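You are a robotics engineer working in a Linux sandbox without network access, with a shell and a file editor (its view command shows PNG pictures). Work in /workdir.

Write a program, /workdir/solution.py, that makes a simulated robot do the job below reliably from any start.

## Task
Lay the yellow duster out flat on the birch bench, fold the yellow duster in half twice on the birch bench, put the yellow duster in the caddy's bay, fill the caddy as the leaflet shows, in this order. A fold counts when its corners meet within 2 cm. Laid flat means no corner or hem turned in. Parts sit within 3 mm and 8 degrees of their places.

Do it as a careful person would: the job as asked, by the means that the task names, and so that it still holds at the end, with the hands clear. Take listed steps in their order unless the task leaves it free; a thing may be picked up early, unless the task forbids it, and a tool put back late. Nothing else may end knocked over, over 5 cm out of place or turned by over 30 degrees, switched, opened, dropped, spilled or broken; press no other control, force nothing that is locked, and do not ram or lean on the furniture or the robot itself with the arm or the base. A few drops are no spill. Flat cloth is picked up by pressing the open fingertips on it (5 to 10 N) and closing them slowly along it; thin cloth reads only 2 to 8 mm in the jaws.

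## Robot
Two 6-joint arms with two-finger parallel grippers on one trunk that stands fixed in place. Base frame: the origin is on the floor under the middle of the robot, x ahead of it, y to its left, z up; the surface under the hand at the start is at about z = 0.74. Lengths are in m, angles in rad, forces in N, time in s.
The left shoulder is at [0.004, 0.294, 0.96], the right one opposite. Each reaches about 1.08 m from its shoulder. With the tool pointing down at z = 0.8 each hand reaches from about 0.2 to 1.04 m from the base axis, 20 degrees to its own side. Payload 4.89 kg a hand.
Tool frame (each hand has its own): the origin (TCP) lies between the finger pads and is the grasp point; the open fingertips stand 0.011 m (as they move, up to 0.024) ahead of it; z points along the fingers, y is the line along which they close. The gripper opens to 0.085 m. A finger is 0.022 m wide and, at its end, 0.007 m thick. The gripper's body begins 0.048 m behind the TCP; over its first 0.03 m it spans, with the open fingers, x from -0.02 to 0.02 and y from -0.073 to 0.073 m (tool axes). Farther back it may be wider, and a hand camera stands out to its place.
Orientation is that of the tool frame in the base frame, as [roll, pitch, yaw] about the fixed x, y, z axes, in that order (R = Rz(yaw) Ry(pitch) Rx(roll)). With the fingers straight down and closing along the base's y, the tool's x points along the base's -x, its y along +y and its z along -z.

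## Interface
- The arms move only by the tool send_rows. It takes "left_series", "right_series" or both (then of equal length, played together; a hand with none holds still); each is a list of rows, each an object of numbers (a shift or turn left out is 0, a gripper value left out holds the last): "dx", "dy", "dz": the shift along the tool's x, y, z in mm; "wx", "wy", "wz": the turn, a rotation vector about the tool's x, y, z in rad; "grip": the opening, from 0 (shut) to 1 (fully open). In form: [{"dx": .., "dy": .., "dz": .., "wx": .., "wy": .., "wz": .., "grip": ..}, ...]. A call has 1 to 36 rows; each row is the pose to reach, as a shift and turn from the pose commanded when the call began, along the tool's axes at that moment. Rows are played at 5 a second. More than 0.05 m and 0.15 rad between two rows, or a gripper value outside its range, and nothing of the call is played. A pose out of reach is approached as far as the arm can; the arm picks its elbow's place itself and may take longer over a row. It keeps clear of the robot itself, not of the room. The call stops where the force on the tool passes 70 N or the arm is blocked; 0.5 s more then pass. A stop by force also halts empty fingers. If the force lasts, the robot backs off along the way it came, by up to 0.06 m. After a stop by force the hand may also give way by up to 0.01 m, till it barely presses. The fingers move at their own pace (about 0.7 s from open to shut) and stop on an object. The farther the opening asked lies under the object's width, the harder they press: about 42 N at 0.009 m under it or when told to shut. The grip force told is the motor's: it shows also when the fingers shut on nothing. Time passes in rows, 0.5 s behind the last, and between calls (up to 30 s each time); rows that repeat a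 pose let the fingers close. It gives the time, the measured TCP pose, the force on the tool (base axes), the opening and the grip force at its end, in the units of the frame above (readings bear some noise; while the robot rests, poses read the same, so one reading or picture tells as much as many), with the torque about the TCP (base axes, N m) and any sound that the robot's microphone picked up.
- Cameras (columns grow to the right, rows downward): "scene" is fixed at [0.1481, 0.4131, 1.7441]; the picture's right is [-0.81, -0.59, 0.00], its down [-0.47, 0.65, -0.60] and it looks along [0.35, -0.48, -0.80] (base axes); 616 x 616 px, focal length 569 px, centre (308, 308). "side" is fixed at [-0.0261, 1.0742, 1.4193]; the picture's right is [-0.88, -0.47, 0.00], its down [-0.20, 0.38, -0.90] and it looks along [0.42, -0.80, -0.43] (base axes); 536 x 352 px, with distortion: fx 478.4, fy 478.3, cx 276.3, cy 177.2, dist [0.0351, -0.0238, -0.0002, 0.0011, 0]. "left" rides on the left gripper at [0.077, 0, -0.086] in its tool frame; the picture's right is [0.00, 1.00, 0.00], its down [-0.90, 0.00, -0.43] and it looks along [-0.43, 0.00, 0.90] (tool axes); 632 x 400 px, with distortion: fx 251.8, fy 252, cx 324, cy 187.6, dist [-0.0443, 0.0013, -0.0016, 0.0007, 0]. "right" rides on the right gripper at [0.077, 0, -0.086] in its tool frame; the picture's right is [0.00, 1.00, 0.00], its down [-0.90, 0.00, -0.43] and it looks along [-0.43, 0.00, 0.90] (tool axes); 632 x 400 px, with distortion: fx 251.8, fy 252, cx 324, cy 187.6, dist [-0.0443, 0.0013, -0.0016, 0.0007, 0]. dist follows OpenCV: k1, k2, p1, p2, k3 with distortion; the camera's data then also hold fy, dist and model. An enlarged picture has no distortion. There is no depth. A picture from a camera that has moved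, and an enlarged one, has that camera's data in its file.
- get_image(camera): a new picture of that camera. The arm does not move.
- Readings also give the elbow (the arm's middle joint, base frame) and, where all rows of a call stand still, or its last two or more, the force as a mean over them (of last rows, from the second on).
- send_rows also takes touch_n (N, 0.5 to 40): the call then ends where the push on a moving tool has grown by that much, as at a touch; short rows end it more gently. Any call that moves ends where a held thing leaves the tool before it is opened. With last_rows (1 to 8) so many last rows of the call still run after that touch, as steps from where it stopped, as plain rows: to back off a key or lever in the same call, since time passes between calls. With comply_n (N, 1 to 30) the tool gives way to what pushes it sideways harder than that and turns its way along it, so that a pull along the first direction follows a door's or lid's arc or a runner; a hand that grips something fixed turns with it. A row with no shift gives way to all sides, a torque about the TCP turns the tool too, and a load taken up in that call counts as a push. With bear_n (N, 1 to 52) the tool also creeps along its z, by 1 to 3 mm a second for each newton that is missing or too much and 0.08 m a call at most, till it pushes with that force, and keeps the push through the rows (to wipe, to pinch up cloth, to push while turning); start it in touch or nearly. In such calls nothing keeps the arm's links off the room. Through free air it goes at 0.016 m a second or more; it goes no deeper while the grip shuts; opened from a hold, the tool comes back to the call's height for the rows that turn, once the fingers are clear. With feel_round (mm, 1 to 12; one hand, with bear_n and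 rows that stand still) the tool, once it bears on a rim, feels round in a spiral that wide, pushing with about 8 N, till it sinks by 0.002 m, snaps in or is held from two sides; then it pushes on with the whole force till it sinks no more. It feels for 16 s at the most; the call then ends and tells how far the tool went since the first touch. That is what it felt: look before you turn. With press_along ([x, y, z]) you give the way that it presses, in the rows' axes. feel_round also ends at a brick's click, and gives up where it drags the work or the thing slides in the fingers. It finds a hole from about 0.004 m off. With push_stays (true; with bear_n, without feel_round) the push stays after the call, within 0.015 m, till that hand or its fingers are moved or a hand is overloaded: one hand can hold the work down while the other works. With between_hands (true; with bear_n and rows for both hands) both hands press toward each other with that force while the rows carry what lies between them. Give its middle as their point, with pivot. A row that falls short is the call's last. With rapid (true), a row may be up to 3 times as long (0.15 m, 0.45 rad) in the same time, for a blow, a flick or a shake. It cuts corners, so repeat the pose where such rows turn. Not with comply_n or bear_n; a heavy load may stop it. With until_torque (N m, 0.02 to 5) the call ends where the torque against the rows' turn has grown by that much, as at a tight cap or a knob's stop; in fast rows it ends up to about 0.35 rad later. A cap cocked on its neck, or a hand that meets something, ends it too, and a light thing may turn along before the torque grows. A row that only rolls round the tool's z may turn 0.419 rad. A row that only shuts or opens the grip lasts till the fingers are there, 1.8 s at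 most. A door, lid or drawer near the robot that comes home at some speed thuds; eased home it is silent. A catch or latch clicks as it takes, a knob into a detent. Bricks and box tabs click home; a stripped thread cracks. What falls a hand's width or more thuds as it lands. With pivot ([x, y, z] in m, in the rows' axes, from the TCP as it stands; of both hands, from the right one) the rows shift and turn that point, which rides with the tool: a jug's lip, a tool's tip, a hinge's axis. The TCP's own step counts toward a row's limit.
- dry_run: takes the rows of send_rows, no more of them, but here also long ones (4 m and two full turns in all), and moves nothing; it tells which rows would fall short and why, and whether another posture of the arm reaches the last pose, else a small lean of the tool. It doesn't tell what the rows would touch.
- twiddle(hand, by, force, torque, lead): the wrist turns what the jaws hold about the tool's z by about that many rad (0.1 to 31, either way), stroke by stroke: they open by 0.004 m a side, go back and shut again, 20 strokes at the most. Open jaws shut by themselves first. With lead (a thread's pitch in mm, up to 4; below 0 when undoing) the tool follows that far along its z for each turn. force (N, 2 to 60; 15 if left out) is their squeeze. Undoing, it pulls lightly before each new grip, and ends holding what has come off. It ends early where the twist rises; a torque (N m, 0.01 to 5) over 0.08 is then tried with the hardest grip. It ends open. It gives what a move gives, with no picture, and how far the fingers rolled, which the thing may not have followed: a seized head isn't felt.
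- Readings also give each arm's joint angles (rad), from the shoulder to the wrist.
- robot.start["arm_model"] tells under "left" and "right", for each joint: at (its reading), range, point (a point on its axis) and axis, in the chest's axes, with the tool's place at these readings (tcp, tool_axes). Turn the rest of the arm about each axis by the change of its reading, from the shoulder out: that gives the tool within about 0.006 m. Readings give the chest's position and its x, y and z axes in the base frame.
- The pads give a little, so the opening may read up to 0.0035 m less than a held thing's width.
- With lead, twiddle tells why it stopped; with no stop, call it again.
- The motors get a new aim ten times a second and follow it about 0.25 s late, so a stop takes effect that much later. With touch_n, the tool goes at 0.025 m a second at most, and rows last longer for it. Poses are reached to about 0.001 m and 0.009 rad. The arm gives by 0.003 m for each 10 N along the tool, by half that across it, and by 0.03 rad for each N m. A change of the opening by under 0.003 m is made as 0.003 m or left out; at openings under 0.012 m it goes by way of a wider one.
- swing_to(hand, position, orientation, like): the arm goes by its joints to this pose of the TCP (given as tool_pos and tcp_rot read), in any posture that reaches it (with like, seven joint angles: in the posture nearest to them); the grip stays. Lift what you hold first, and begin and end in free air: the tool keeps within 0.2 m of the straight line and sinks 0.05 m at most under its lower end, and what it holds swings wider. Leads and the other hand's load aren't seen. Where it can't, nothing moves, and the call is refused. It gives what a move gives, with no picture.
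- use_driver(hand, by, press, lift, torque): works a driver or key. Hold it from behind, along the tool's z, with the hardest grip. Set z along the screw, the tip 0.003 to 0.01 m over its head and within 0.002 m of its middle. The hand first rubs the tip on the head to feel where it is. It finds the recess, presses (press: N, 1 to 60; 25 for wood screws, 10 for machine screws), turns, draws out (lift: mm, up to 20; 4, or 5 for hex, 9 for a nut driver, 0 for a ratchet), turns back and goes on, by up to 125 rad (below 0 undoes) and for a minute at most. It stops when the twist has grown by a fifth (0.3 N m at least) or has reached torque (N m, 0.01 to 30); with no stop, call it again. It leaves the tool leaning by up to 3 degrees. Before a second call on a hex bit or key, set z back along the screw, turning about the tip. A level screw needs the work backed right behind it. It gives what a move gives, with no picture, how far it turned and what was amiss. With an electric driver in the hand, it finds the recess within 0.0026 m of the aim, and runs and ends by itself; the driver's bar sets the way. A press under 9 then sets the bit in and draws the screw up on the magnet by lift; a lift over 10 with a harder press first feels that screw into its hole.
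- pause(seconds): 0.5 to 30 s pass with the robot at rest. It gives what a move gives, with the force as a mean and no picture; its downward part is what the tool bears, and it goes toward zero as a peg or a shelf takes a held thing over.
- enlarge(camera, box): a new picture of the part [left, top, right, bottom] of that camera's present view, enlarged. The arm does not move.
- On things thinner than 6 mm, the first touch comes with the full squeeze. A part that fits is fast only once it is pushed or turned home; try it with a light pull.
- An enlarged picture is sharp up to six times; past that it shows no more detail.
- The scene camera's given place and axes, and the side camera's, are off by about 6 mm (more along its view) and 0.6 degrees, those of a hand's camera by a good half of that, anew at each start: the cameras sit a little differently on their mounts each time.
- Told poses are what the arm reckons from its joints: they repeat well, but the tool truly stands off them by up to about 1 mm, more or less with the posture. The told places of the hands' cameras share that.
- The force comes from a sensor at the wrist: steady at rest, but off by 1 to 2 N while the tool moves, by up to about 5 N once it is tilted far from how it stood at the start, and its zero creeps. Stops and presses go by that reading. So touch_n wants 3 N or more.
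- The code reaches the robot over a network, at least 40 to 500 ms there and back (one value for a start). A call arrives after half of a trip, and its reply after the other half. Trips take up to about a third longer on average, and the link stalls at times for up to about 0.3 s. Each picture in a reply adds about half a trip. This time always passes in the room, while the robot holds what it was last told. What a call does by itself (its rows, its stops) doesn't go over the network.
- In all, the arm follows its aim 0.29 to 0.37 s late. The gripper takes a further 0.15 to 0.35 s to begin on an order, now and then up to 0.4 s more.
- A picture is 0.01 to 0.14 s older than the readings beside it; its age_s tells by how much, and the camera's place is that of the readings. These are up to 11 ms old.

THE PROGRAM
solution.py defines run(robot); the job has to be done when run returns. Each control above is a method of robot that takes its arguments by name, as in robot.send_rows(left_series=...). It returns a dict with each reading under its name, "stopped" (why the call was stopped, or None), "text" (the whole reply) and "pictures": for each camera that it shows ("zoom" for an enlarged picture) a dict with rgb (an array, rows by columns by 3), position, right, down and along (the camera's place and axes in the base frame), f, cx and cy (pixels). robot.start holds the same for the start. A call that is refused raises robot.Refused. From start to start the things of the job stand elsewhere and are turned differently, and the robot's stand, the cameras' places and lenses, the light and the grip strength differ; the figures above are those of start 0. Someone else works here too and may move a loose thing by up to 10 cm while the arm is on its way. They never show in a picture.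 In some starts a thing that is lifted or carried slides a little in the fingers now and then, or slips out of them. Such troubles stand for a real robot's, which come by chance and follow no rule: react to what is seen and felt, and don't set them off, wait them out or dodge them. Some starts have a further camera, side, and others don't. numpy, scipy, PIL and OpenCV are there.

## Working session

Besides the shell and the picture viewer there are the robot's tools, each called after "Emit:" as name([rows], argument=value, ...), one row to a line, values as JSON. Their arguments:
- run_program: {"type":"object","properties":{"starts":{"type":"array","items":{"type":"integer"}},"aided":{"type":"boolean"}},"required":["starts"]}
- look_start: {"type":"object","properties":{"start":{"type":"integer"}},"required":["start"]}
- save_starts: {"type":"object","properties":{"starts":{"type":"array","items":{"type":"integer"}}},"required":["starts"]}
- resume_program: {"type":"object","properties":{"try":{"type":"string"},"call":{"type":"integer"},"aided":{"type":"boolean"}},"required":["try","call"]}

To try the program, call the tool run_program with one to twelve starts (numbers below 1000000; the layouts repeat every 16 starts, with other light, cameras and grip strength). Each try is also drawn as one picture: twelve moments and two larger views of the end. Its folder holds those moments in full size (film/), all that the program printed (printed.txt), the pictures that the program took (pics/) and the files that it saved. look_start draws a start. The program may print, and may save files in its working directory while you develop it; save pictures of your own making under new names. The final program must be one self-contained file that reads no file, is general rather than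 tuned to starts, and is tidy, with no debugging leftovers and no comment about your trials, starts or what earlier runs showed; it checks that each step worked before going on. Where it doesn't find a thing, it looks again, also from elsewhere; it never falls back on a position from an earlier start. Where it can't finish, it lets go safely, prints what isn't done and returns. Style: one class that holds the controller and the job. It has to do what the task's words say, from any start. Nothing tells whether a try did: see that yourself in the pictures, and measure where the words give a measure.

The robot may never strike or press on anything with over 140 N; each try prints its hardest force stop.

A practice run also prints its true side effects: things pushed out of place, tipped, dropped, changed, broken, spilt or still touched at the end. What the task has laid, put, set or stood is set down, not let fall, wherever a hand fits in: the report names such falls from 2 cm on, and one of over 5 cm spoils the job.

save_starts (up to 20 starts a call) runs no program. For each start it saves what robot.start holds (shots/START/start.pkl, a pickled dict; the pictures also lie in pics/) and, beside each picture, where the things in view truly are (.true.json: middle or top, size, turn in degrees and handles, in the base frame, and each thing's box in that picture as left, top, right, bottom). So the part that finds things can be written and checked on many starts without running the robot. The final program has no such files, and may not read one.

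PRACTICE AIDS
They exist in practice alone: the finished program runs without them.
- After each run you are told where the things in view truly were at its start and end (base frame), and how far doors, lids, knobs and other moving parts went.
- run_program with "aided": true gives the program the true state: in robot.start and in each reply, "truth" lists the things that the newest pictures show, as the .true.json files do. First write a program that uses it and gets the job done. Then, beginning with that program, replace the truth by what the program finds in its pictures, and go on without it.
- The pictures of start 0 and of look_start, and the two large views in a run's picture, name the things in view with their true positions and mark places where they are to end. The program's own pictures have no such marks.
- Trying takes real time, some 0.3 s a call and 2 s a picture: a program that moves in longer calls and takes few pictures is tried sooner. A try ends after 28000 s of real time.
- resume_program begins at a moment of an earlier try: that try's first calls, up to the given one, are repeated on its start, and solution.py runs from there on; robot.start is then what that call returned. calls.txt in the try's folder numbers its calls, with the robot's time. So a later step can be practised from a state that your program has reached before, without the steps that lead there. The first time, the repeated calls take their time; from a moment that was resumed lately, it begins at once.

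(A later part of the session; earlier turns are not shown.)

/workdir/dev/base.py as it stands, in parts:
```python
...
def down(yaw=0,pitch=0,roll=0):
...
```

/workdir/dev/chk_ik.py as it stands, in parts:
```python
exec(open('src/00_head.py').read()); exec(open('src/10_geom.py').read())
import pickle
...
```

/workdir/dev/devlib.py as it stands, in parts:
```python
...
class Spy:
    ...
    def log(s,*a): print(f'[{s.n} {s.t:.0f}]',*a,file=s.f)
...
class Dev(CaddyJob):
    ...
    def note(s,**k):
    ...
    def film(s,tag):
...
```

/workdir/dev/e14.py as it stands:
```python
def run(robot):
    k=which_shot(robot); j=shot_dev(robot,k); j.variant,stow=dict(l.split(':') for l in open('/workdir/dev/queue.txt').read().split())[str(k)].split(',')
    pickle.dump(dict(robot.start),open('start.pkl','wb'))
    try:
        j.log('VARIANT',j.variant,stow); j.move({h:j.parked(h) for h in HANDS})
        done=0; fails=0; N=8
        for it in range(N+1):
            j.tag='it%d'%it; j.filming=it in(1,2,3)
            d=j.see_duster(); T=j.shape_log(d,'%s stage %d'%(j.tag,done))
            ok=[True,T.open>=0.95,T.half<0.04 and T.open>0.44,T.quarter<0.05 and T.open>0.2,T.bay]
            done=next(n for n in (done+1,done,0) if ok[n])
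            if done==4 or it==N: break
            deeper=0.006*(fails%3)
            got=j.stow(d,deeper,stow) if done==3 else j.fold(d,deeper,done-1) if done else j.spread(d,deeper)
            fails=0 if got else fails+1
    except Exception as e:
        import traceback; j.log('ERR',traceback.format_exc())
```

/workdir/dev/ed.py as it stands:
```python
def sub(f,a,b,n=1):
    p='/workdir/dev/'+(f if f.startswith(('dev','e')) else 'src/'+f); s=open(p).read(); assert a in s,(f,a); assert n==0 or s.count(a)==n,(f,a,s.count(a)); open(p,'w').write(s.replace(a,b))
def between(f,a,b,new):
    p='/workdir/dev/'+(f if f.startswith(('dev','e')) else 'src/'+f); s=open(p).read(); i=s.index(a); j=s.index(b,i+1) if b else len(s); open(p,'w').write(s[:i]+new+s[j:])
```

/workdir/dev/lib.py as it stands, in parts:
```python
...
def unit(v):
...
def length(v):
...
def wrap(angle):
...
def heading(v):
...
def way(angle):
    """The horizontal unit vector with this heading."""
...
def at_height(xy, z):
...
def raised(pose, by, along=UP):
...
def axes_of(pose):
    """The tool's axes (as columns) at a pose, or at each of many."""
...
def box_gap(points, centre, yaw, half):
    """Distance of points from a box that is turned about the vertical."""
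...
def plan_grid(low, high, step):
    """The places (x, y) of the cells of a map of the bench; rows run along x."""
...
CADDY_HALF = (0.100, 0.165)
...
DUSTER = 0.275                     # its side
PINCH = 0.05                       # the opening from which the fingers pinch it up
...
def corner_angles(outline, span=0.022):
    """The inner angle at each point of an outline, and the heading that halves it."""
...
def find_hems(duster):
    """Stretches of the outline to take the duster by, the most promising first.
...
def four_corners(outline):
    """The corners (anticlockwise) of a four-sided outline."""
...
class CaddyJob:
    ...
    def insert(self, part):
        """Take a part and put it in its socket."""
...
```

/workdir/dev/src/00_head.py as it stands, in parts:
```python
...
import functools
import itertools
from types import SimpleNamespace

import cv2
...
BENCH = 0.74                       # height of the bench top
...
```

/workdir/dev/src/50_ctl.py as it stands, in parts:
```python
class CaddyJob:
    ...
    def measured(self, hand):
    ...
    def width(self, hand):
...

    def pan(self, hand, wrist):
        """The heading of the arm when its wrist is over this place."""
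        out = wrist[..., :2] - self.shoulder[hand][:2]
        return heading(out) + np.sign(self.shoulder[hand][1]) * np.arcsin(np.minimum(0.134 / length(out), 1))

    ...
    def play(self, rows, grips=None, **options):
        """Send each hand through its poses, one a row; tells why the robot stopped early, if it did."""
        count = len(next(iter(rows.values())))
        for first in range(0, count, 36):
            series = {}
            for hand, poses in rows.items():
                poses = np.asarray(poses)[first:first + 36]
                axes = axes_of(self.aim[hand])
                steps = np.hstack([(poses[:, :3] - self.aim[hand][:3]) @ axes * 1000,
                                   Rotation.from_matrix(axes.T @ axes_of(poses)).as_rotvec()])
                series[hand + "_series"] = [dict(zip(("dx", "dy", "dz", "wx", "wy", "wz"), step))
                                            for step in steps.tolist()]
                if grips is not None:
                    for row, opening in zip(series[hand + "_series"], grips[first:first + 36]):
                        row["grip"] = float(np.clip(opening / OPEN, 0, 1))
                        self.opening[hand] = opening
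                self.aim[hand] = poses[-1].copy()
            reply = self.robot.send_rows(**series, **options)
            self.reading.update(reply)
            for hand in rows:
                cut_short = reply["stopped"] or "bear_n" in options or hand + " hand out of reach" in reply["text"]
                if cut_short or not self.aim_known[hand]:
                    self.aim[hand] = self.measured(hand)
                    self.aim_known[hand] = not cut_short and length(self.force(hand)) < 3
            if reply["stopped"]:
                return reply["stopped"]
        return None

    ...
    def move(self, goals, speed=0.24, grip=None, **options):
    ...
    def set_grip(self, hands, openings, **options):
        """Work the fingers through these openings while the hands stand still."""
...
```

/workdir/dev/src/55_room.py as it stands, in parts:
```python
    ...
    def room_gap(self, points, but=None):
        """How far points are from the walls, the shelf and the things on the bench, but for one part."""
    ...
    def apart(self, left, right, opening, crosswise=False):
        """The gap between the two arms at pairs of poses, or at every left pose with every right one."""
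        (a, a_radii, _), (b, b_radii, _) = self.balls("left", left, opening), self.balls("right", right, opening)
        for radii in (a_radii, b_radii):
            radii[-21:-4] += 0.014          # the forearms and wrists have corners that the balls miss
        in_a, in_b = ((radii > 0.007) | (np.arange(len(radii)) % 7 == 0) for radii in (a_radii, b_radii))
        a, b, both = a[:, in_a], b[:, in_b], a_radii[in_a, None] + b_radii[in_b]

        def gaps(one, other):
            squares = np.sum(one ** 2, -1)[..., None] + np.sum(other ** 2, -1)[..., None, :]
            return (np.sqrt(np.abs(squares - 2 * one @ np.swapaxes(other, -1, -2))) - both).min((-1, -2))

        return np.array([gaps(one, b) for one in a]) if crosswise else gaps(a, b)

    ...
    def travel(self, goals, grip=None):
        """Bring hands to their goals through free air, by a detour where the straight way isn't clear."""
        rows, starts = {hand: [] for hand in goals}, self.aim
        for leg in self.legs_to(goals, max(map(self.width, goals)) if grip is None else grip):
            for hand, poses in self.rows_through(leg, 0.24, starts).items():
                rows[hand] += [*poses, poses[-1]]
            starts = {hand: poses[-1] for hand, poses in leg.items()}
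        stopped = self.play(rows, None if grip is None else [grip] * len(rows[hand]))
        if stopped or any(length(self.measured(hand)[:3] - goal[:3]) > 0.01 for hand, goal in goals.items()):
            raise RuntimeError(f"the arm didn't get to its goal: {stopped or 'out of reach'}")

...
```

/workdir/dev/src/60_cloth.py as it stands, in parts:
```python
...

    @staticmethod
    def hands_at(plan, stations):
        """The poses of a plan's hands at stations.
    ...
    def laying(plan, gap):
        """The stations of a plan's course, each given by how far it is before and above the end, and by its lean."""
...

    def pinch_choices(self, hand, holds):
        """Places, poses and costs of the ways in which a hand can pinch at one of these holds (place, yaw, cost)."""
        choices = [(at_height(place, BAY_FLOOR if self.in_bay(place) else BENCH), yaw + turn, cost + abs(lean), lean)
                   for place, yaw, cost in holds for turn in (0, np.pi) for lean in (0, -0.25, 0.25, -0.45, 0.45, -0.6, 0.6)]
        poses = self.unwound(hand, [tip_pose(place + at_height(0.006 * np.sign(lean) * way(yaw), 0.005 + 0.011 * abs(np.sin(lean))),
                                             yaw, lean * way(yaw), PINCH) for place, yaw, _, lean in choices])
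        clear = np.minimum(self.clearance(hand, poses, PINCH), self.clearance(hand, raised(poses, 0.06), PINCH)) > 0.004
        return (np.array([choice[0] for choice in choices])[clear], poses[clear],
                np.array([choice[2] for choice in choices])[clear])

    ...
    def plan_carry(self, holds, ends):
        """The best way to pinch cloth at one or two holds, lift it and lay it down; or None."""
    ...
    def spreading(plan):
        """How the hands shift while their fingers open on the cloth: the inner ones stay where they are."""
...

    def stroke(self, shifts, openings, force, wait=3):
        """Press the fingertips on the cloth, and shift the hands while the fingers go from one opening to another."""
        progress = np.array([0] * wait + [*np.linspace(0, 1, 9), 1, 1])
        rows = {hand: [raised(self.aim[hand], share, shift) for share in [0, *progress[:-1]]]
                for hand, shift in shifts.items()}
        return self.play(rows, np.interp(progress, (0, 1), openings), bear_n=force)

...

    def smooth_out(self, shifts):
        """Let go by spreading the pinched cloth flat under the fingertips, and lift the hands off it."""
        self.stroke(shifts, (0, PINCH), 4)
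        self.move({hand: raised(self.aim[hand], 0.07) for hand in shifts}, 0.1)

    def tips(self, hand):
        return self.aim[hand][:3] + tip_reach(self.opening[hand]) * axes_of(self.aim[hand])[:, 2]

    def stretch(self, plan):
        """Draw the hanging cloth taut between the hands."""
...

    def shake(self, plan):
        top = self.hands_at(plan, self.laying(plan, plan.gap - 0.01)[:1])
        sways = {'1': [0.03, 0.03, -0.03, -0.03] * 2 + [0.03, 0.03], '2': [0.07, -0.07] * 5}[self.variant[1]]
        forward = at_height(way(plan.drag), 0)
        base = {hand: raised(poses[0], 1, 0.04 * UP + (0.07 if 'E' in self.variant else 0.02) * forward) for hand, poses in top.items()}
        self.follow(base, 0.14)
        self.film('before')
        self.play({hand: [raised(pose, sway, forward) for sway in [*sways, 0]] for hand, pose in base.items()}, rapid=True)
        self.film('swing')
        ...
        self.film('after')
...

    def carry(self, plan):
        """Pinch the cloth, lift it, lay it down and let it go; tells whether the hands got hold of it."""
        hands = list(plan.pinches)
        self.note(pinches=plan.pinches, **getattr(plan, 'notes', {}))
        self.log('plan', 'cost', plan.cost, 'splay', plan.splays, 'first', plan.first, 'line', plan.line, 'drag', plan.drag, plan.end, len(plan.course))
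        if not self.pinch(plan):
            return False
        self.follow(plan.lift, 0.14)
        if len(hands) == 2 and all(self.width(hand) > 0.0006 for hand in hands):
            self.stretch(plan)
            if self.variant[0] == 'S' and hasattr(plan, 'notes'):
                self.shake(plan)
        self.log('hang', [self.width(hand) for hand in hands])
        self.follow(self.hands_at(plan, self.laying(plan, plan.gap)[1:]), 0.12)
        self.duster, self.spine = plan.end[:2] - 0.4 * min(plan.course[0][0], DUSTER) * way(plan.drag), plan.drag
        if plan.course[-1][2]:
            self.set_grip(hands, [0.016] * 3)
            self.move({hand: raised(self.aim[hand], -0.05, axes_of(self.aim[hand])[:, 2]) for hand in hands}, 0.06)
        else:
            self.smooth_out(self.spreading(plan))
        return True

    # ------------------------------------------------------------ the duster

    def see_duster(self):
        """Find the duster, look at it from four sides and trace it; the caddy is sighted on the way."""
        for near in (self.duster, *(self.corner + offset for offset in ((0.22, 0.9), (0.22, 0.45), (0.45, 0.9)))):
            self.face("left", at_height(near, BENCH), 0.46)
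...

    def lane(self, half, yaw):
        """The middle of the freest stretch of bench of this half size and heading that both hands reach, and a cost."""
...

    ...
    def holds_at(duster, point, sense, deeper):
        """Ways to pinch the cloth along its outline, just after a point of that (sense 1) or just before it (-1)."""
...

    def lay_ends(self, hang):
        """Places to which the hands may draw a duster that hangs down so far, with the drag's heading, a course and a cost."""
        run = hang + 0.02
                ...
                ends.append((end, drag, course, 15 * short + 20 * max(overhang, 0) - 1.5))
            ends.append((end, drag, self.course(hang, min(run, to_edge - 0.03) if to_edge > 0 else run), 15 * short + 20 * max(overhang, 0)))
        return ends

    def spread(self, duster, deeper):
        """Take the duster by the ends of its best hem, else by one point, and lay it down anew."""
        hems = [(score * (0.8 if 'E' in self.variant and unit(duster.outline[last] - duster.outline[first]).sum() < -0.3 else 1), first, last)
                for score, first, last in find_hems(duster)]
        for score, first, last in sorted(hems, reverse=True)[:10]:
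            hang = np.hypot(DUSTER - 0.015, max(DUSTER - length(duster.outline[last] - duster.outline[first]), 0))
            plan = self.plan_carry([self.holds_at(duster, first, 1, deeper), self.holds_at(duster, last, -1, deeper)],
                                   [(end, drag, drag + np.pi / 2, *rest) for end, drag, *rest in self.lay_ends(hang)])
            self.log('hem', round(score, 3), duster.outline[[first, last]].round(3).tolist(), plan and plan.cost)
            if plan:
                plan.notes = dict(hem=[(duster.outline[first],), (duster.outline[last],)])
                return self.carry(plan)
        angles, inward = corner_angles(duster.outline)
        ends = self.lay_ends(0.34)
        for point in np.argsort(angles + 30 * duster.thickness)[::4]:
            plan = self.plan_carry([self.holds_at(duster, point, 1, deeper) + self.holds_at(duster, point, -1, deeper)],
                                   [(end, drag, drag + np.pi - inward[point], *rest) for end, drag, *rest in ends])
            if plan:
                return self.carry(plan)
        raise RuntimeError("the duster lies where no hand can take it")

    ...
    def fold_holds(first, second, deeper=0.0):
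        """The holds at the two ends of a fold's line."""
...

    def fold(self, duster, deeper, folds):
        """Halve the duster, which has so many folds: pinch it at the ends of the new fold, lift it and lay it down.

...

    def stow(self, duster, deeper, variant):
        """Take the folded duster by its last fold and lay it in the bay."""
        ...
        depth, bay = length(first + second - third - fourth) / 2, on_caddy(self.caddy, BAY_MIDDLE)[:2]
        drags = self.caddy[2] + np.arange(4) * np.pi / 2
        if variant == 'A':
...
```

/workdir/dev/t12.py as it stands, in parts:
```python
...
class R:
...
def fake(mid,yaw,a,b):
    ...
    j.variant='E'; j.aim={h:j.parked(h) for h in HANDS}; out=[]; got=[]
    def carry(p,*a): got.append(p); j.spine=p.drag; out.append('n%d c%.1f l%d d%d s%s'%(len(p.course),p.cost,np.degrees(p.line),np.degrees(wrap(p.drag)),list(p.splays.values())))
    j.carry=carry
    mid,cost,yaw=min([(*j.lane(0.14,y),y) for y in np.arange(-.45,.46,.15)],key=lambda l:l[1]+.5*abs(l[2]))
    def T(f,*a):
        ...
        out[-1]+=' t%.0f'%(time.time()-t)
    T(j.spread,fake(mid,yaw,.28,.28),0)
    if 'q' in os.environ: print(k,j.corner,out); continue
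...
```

View /workdir/v/a.png

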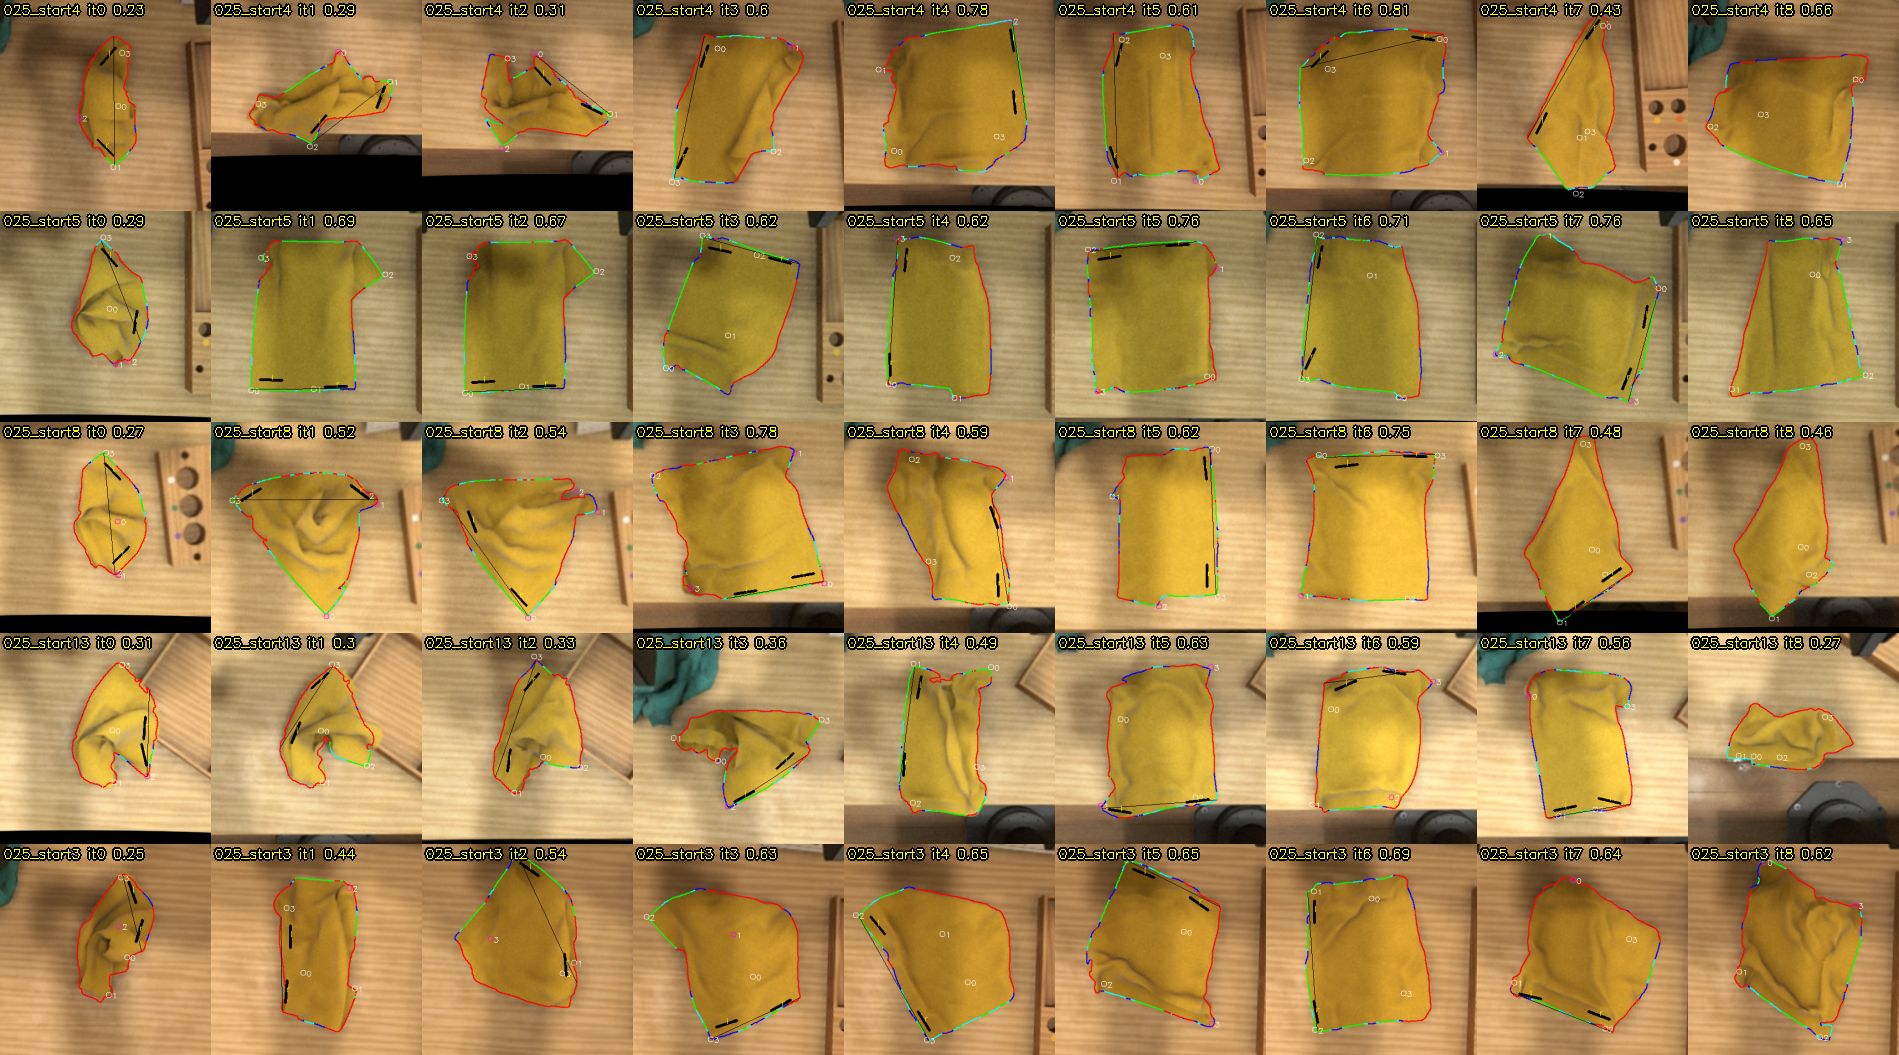

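```bash
cd /workdir/dev; cat > /tmp/p3.py <<'E'
import sys; sys.path.insert(0,'/workdir/dev')
from ed import *
sub('00_head.py','import itertools\n','import itertools\nimport re\n')
sub('55_room.py','''            radii[-21:-4] += 0.014          # the forearms and wrists have corners that the balls miss''','''            radii[-37:] += [0.015] * 34 + [0.004] * 3          # the arms' housings have corners that the balls miss''')
sub('55_room.py','''        if stopped or any(length(self.measured(hand)[:3] - goal[:3]) > 0.01 for hand, goal in goals.items()):
''','''        if not stopped and self.off_by(goals) > 0.004:
            self.log('OFF', self.off_by(goals))
            self.aim.update({hand: self.measured(hand) for hand in goals})
            stopped = self.move(goals, 0.06)
        if stopped or self.off_by(goals) > 0.01:
''')
sub('50_ctl.py','''    def pan(self''','''    def off_by(self, goals):
        return max(length(self.measured(hand)[:3] - goal[:3]) for hand, goal in goals.items())

    def pan(self''')
sub('50_ctl.py','''tells why the robot stopped early, if it did."""
        count = len(next(iter(rows.values())))
        for first in range(0, count, 36):
''','''tells why the robot stopped early, if it did.

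        Cloth that leaves the fingers is no reason to stop.
        """
        first, count = 0, len(next(iter(rows.values())))
        while first < count:
''')
sub('50_ctl.py','''            if reply["stopped"]:
                return reply["stopped"]
''','''            slip = re.search(r"row (\\d+).*left the tool", reply["stopped"] or "")
            if reply["stopped"] and (self.load or not slip):
                return reply["stopped"]
            first += int(slip[1]) if slip else 36
''')
between('60_cloth.py','    @staticmethod\n    def course','    def pinch_choices','')
between('60_cloth.py','    def stroke(','    def smooth_out','''    def lead(self, goals, speed, **options):
        if stopped := self.move(goals, speed, **options):
            raise RuntimeError(f"the arms were stopped: {stopped}")

    def stroke(self, shifts, openings, force, wait=3, count=9):
        """Press the fingertips on the cloth, and shift the hands while the fingers go from one opening to another."""
        progress = np.array([0] * wait + [*np.linspace(0, 1, count), 1, 1])
        rows = {hand: [raised(self.aim[hand], share, shift) for share in [0, *progress[:-1]]]
                for hand, shift in shifts.items()}
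        return self.play(rows, np.interp(progress, (0, 1), openings), bear_n=force)

    def holding(self, hands):
        return [hand for hand in hands if self.width(hand) > 0.0006]

    def pinch(self, plan):
        """Press the open fingertips on the cloth, close them along it and lift it a little; tells whether all hands hold some.

        A pinch that stays wide has caught a bridge of cloth, which is apt to slip; it is made anew.
        """
        hands = list(plan.pinches)
        self.travel({hand: raised(pose, 0.06) for hand, pose in plan.pinches.items()}, PINCH)
        for slide, force in ((0, 5.5), (0.004, 8), (-0.003, 5)):
            self.lead({hand: raised(plan.pinches[hand], -slide, unit(plan.shifts[hand])) for hand in hands}, 0.08)
            self.stroke({hand: plan.shifts[hand] for hand in hands}, (PINCH, 0), force, 6)
            low, first = dict(self.aim), [self.width(hand) for hand in hands]
            self.lead({hand: [raised(low[hand], 0.012), *[raised(low[hand], 0.025)] * 2] for hand in hands}, 0.03)
            self.log('pinched', first, [self.width(hand) for hand in hands], None, hands)
            hands = [hand for hand in hands if not 0.0006 < self.width(hand) < (0.012 if slide < 0 else 0.0055)]
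            if not hands:
                return True
            hands = list(plan.pinches) if slide < 0 else hands
            self.lead({hand: raised(self.aim[hand], -0.023) for hand in hands}, 0.06)
            self.smooth_out({hand: -plan.shifts[hand] for hand in hands}, 0.07 if slide < 0 else 0.01)
        return False

''')
between('60_cloth.py','    def smooth_out','    def tips','''    def smooth_out(self, shifts, rise=0.07, draw=0.0):
        """Let go by spreading the pinched cloth flat under the fingertips, draw it away from the robot, and lift the hands off it."""
        self.stroke(shifts, (0, PINCH), 4.5, 5 if draw else 3)
        if draw:
            self.film('opened')
            self.lead({hand: [self.aim[hand] + (draw, 0, 0, 0, 0, 0)] for hand in shifts}, 0.08, bear_n=4.5)
        self.lead({hand: raised(self.aim[hand], rise) for hand in shifts}, 0.1)

''')
between('60_cloth.py','    def shake(','    # ------------------------------------------------------------ the duster','''    def carry(self, plan):
        """Pinch the cloth, lift it, lay it down and let it go; tells whether the hands got hold of it."""
        hands = list(plan.pinches)
        self.note(pinches=plan.pinches, **getattr(plan, 'notes', {}))
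        self.log('plan', 'cost', plan.cost, 'splay', plan.splays, 'first', plan.first, 'line', plan.line, 'drag', plan.drag, plan.end, len(plan.course))
        if not self.pinch(plan):
            return False
        self.lead(plan.lift, 0.14)
        if len(self.holding(hands)) == 2:
            self.stretch(plan)
        self.log('hang', [self.width(hand) for hand in hands])
        stations, draw = np.array(self.laying(plan, plan.gap)[1:]), 0
        if not plan.course[-1][2] and len(self.holding(hands)) == 2 and plan.gap > 0.13 and self.early:
            draw = plan.end[0] - self.corner[0] - self.early
            stations = np.array([stations[0], *stations[-2:] - (draw, 0, 0, 0, 0, 0)])
            stations[1, 0] += 0.02
        self.log('draw', draw)
        self.lead(self.hands_at(plan, stations), 0.12)
        self.duster, self.spine = plan.end[:2] - 0.4 * min(plan.course[0][0], DUSTER) * way(plan.drag), plan.drag
        if plan.course[-1][2]:
            self.set_grip(hands, [0.016] * 3)
            self.lead({hand: raised(self.aim[hand], -0.05, axes_of(self.aim[hand])[:, 2]) for hand in hands}, 0.06)
        else:
            self.smooth_out(self.spreading(plan), draw=draw)
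        return True

''')
between('60_cloth.py','    def lane(','    @staticmethod\n    def holds_at','''    def lane(self, depth, width):
        """The y of the freest strip of bench of this size along its front edge, rather near the right arm."""
        places = self.corner[1] + np.arange(0.72, 1.12, 0.005)
        strips = places[:, None, None] * (0, 1) + plan_grid((0, -width / 2), (depth + 0.01, width / 2 + 0.001), width / 20).reshape(-1, 2)
        points = at_height(strips + (self.corner[0], 0), BENCH + 0.003)
        gaps = np.min([self.room_gap(points), box_gap(points, at_height(self.caddy, BENCH), self.caddy[2], [*CADDY_HALF, 1])], (0, 2))
        return places[np.argmin(25 * np.maximum(0.045 - gaps, 0) + places)]

    def over_edge(self, hang, width, tilt=0.0):
        """Ends for cloth of this size: it is hung before the bench and drawn up over the edge, which turns its hem out.

        Each is the hands' last place, their course and a cost.
        """
        ends = []
        for short, aside, lean in itertools.product((0, 0.025, 0.05, 0.08), (0, 0.02), (0.2, 0.5)):
            depth = hang + 0.025 - short
            end = (self.corner[0] + depth, self.lane(depth + 0.015, width) + aside, BENCH + 0.006 + 0.01 * tilt)
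            course = [(depth + 0.02, hang + 0.01, lean), (depth + 0.02, 0.08, lean), (depth - 0.05, 0.045, max(lean / 2, tilt)),
                      (0.04, 0.022, tilt), (0, 0, tilt)]
            ends.append((np.array(end), course, 15 * short + 10 * aside + lean))
        return ends

''')
between('60_cloth.py','    def lay_ends(','    @staticmethod\n    def fold_holds','''    def spread(self, duster, deeper):
        """Take the duster by the ends of its best hem and lay it down anew; else pull it to where both hands reach it."""
        for score, first, last in find_hems(duster)[:14]:
            hang = np.hypot(DUSTER - 0.012, 0.7 * max(DUSTER - length(duster.outline[last] - duster.outline[first]), 0))
            plan = self.plan_carry([self.holds_at(duster, first, 1, deeper), self.holds_at(duster, last, -1, deeper)],
                                   [(end, 0, np.pi / 2, *rest) for end, *rest in self.over_edge(hang, DUSTER + 0.02)])
            self.log('hem', round(score, 3), duster.outline[[first, last]].round(3).tolist(), plan and plan.cost)
            if plan:
                plan.notes = dict(hem=[(duster.outline[first],), (duster.outline[last],)])
                return self.carry(plan)
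        angles, inward = corner_angles(duster.outline)
        end = np.array([self.corner[0] + 0.27, self.lane(0.27, 0.2), BENCH + 0.006])
        for point in np.argsort(angles + 30 * duster.thickness)[::4]:
            plan = self.plan_carry([self.holds_at(duster, point, 1, deeper) + self.holds_at(duster, point, -1, deeper)],
                                   [(end, 0, np.pi - inward[point], [(0.18, 0.3, 0), (0.04, 0.022, 0), (0, 0, 0)], 0)])
            if plan:
                return self.carry(plan)
        raise RuntimeError("the duster lies where no hand can take it")

''')
between('60_cloth.py','    def fold(','    def stow(','''    def fold_plan(self, corners, deeper, folds):
        middles = (corners + np.roll(corners, 1, 0)) / 2
        lines = sorted([middles[::2], middles[1::2]], key=lambda line: length(line[1] - line[0]))[:2 - folds]
        ends = [(end, 0, line, *rest) for end, *rest in self.over_edge(DUSTER / 2 + 0.01, DUSTER / (1 + folds) + 0.02, 0.6)[:4]
                for line in (np.pi / 2, -np.pi / 2)]
        plans = [self.plan_carry(self.fold_holds(*line, deeper + 0.003 * folds), ends) for line in lines]
        if folds and ('o' in self.variant or not any(plans)):
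            along = heading(np.subtract(*lines[0]))
            plans = [self.plan_carry([[(lines[0].mean(0), along, 0)]], [(end, drag, line - along, *rest) for end, drag, line, *rest in ends])]
        if not any(plans):
            raise RuntimeError("the hands have no room to fold the duster")
        return min(filter(None, plans), key=lambda plan: plan.cost)

    def fold(self, duster, deeper, folds):
        """Halve the duster, which has so many folds: pinch it at the ends of the new fold, lift it and lay it down."""
        return self.carry(self.fold_plan(four_corners(duster.outline), deeper, folds))

''')
sub('60_cloth.py','self.course(','course(',0)
sub('60_cloth.py',"        drags = self.caddy[2]","        course = lambda hang, run, tilt, above: [(run, hang + above, 0), (run, hang, 0), (0.04, 0.022, tilt), (0, 0, tilt)]\n        drags = self.caddy[2]")
sub('60_cloth.py','(0, -0.25, 0.25, -0.45, 0.45, -0.6, 0.6)','(0, -0.25, 0.25, -0.45, 0.45, -0.6, 0.6, -0.75, 0.75)')
s=open('/workdir/dev/t12.py').read()
a=s.index("    mid,cost,yaw=min"); b=s.index("    def T(")
s=s[:a]+"    mid,yaw=np.array([j.corner[0]+.16,j.lane(.3,.295)]),0\n"+s[b:]
a=s.index("    T(j.spread"); 
s=s[:a]+'''    F=fake(mid,yaw,.275,.275); n=len(F.outline)//4
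    import lib
    for side in (0,1,2):
        lib.find_hems=lambda d:[(1,side*n,(side+1)*n)]; o=j.plan_carry; j.plan_carry=lambda h,e:o(h,e) if len(h)==2 else None
        T(j.spread,F,0); j.plan_carry=o
    T(j.fold,F,0,0); p=got[-1]
    T(j.fold,fake(p.end[:2]-.058*way(p.drag),p.drag,.14,.28),0,1); p=got[-1]
    print(k,j.corner,'lane',(mid-j.corner).round(2),'|',' | '.join(out))
'''
s=s.replace("'n%d c%.1f l%d d%d s%s'%(len(p.course),p.cost,np.degrees(p.line),np.degrees(wrap(p.drag)),","'n%d c%.1f e%.2f s%s'%(len(p.pinches),p.cost,p.end[0]-j.corner[0],")
open('/workdir/dev/t12.py','w').write(s)
E
python3 /tmp/p3.py && ./build.sh e14.py && (python3 t12.py 0 1 2 3 4 5 6 7 > /tmp/a.txt & python3 t12.py 8 9 10 11 12 13 14 15 > /tmp/b.txt; wait; cat /tmp/a.txt /tmp/b.txt)
```

```text
built 1791 lines 20:48:33
0 [ 0.28  -0.585] lane [0.16 0.98] | n2 c0.8 e0.29 s[0, 0.6] t1 | n2 c-0.1 e0.29 s[0, 0.6] t1 | FAIL t3 | n2 c0.2 e0.17 s[0, 0.45] t2 | n1 c0.5 e0.17 s[0, 0] t1
1 [ 0.38  -0.585] lane [0.16 0.86] | n2 c0.6 e0.29 s[0, 0.45] t2 | n2 c-0.1 e0.29 s[0, 0] t1 | FAIL t9 | n2 c-0.1 e0.17 s[0, 0] t1 | n2 c0.7 e0.17 s[0.25, 0] t1
2 [ 0.28  -0.585] lane [0.16 0.92] | n2 c0.6 e0.29 s[0, 0.6] t1 | n2 c-0.1 e0.29 s[0, 0] t1 | FAIL t8 | n2 c-0.1 e0.17 s[0, 0] t0 | n2 c0.6 e0.17 s[0, 0.25] t1
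3 [ 0.38  -0.585] lane [0.16 0.86] | n2 c0.6 e0.29 s[0, 0.45] t2 | n2 c-0.1 e0.29 s[0, 0] t1 | FAIL t12 | n2 c-0.1 e0.17 s[0, 0] t1 | n2 c0.7 e0.17 s[0.25, 0] t1
4 [ 0.38  -0.635] lane [0.16 0.94] | n2 c0.6 e0.29 s[0, 0.45] t2 | n2 c-0.1 e0.29 s[0, 0.25] t1 | FAIL t7 | n2 c-0.1 e0.17 s[0, 0] t0 | n2 c0.6 e0.17 s[0.25, 0] t0
5 [ 0.38  -0.585] lane [0.16 0.91] | n2 c0.6 e0.29 s[0, 0.45] t1 | n2 c-0.1 e0.29 s[0, 0.25] t1 | FAIL t8 | n2 c-0.1 e0.17 s[0, 0] t0 | n2 c0.9 e0.17 s[0.5, 0] t0
6 [ 0.28  -0.585] lane [0.16 0.93] | n2 c0.6 e0.29 s[0.25, 0.6] t1 | n2 c-0.1 e0.29 s[0, 0] t1 | FAIL t5 | n2 c-0.1 e0.17 s[0, 0] t0 | n2 c0.7 e0.17 s[0, 0.25] t0
7 [ 0.33  -0.585] lane [0.16 0.88] | n2 c0.6 e0.29 s[0, 0.45] t1 | n2 c-0.1 e0.29 s[0, 0] t1 | FAIL t9 | n2 c-0.1 e0.17 s[0, 0] t0 | n2 c0.7 e0.17 s[0, 0.25] t0
8 [ 0.33  -0.685] lane [0.16 0.96] | n2 c0.6 e0.29 s[0.25, 0.25] t2 | n2 c-0.1 e0.29 s[0, 0] t1 | FAIL t7 | n2 c-0.1 e0.17 s[0, 0] t0 | n2 c0.7 e0.17 s[0, 0.25] t0
9 [ 0.38  -0.585] lane [0.16 0.87] | n2 c0.6 e0.29 s[0, 0.45] t1 | n2 c-0.1 e0.29 s[0, 0] t1 | FAIL t10 | n2 c-0.1 e0.17 s[0, 0] t0 | n2 c0.6 e0.17 s[0.25, 0] t0
10 [ 0.28  -0.635] lane [0.16 0.96] | n2 c0.6 e0.29 s[0, 0.45] t2 | n2 c-0.1 e0.29 s[0, 0] t1 | FAIL t7 | n2 c-0.1 e0.17 s[0, 0] t0 | n2 c0.7 e0.17 s[0, 0.25] t1
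11 [ 0.28  -0.585] lane [0.16 0.9 ] | n2 c0.6 e0.29 s[0, 0.45] t2 | n2 c-0.1 e0.29 s[0, 0] t1 | FAIL t9 | n2 c-0.1 e0.17 s[0, 0] t0 | n2 c0.6 e0.17 s[0, 0.25] t1
12 [ 0.38  -0.635] lane [0.16 0.93] | n2 c0.6 e0.29 s[0, 0.45] t2 | n2 c-0.1 e0.29 s[0, 0] t1 | FAIL t8 | n2 c-0.1 e0.17 s[0, 0] t0 | n2 c0.6 e0.17 s[0.25, 0] t0
13 [ 0.33  -0.635] lane [0.16 1.  ] | n2 c1.2 e0.26 s[0, 0.45] t2 | n2 c0.3 e0.26 s[0, 0.25] t1 | FAIL t4 | n2 c-0.1 e0.17 s[0, 0.25] t0 | n1 c0.5 e0.17 s[0, 0] t1
14 [ 0.38  -0.635] lane [0.16 0.87] | n2 c0.6 e0.29 s[0, 0.45] t2 | n2 c-0.1 e0.29 s[0, 0] t1 | FAIL t9 | n2 c-0.1 e0.17 s[0, 0] t0 | n2 c0.7 e0.17 s[0.25, 0] t0
15 [ 0.33  -0.585] lane [0.16 0.94] | n2 c0.7 e0.29 s[0.25, 0.25] t1 | n2 c-0.1 e0.29 s[0, 0.25] t1 | FAIL t6 | n2 c-0.1 e0.17 s[0, 0] t0 | n2 c0.9 e0.17 s[0.5, 0.25] t0
```

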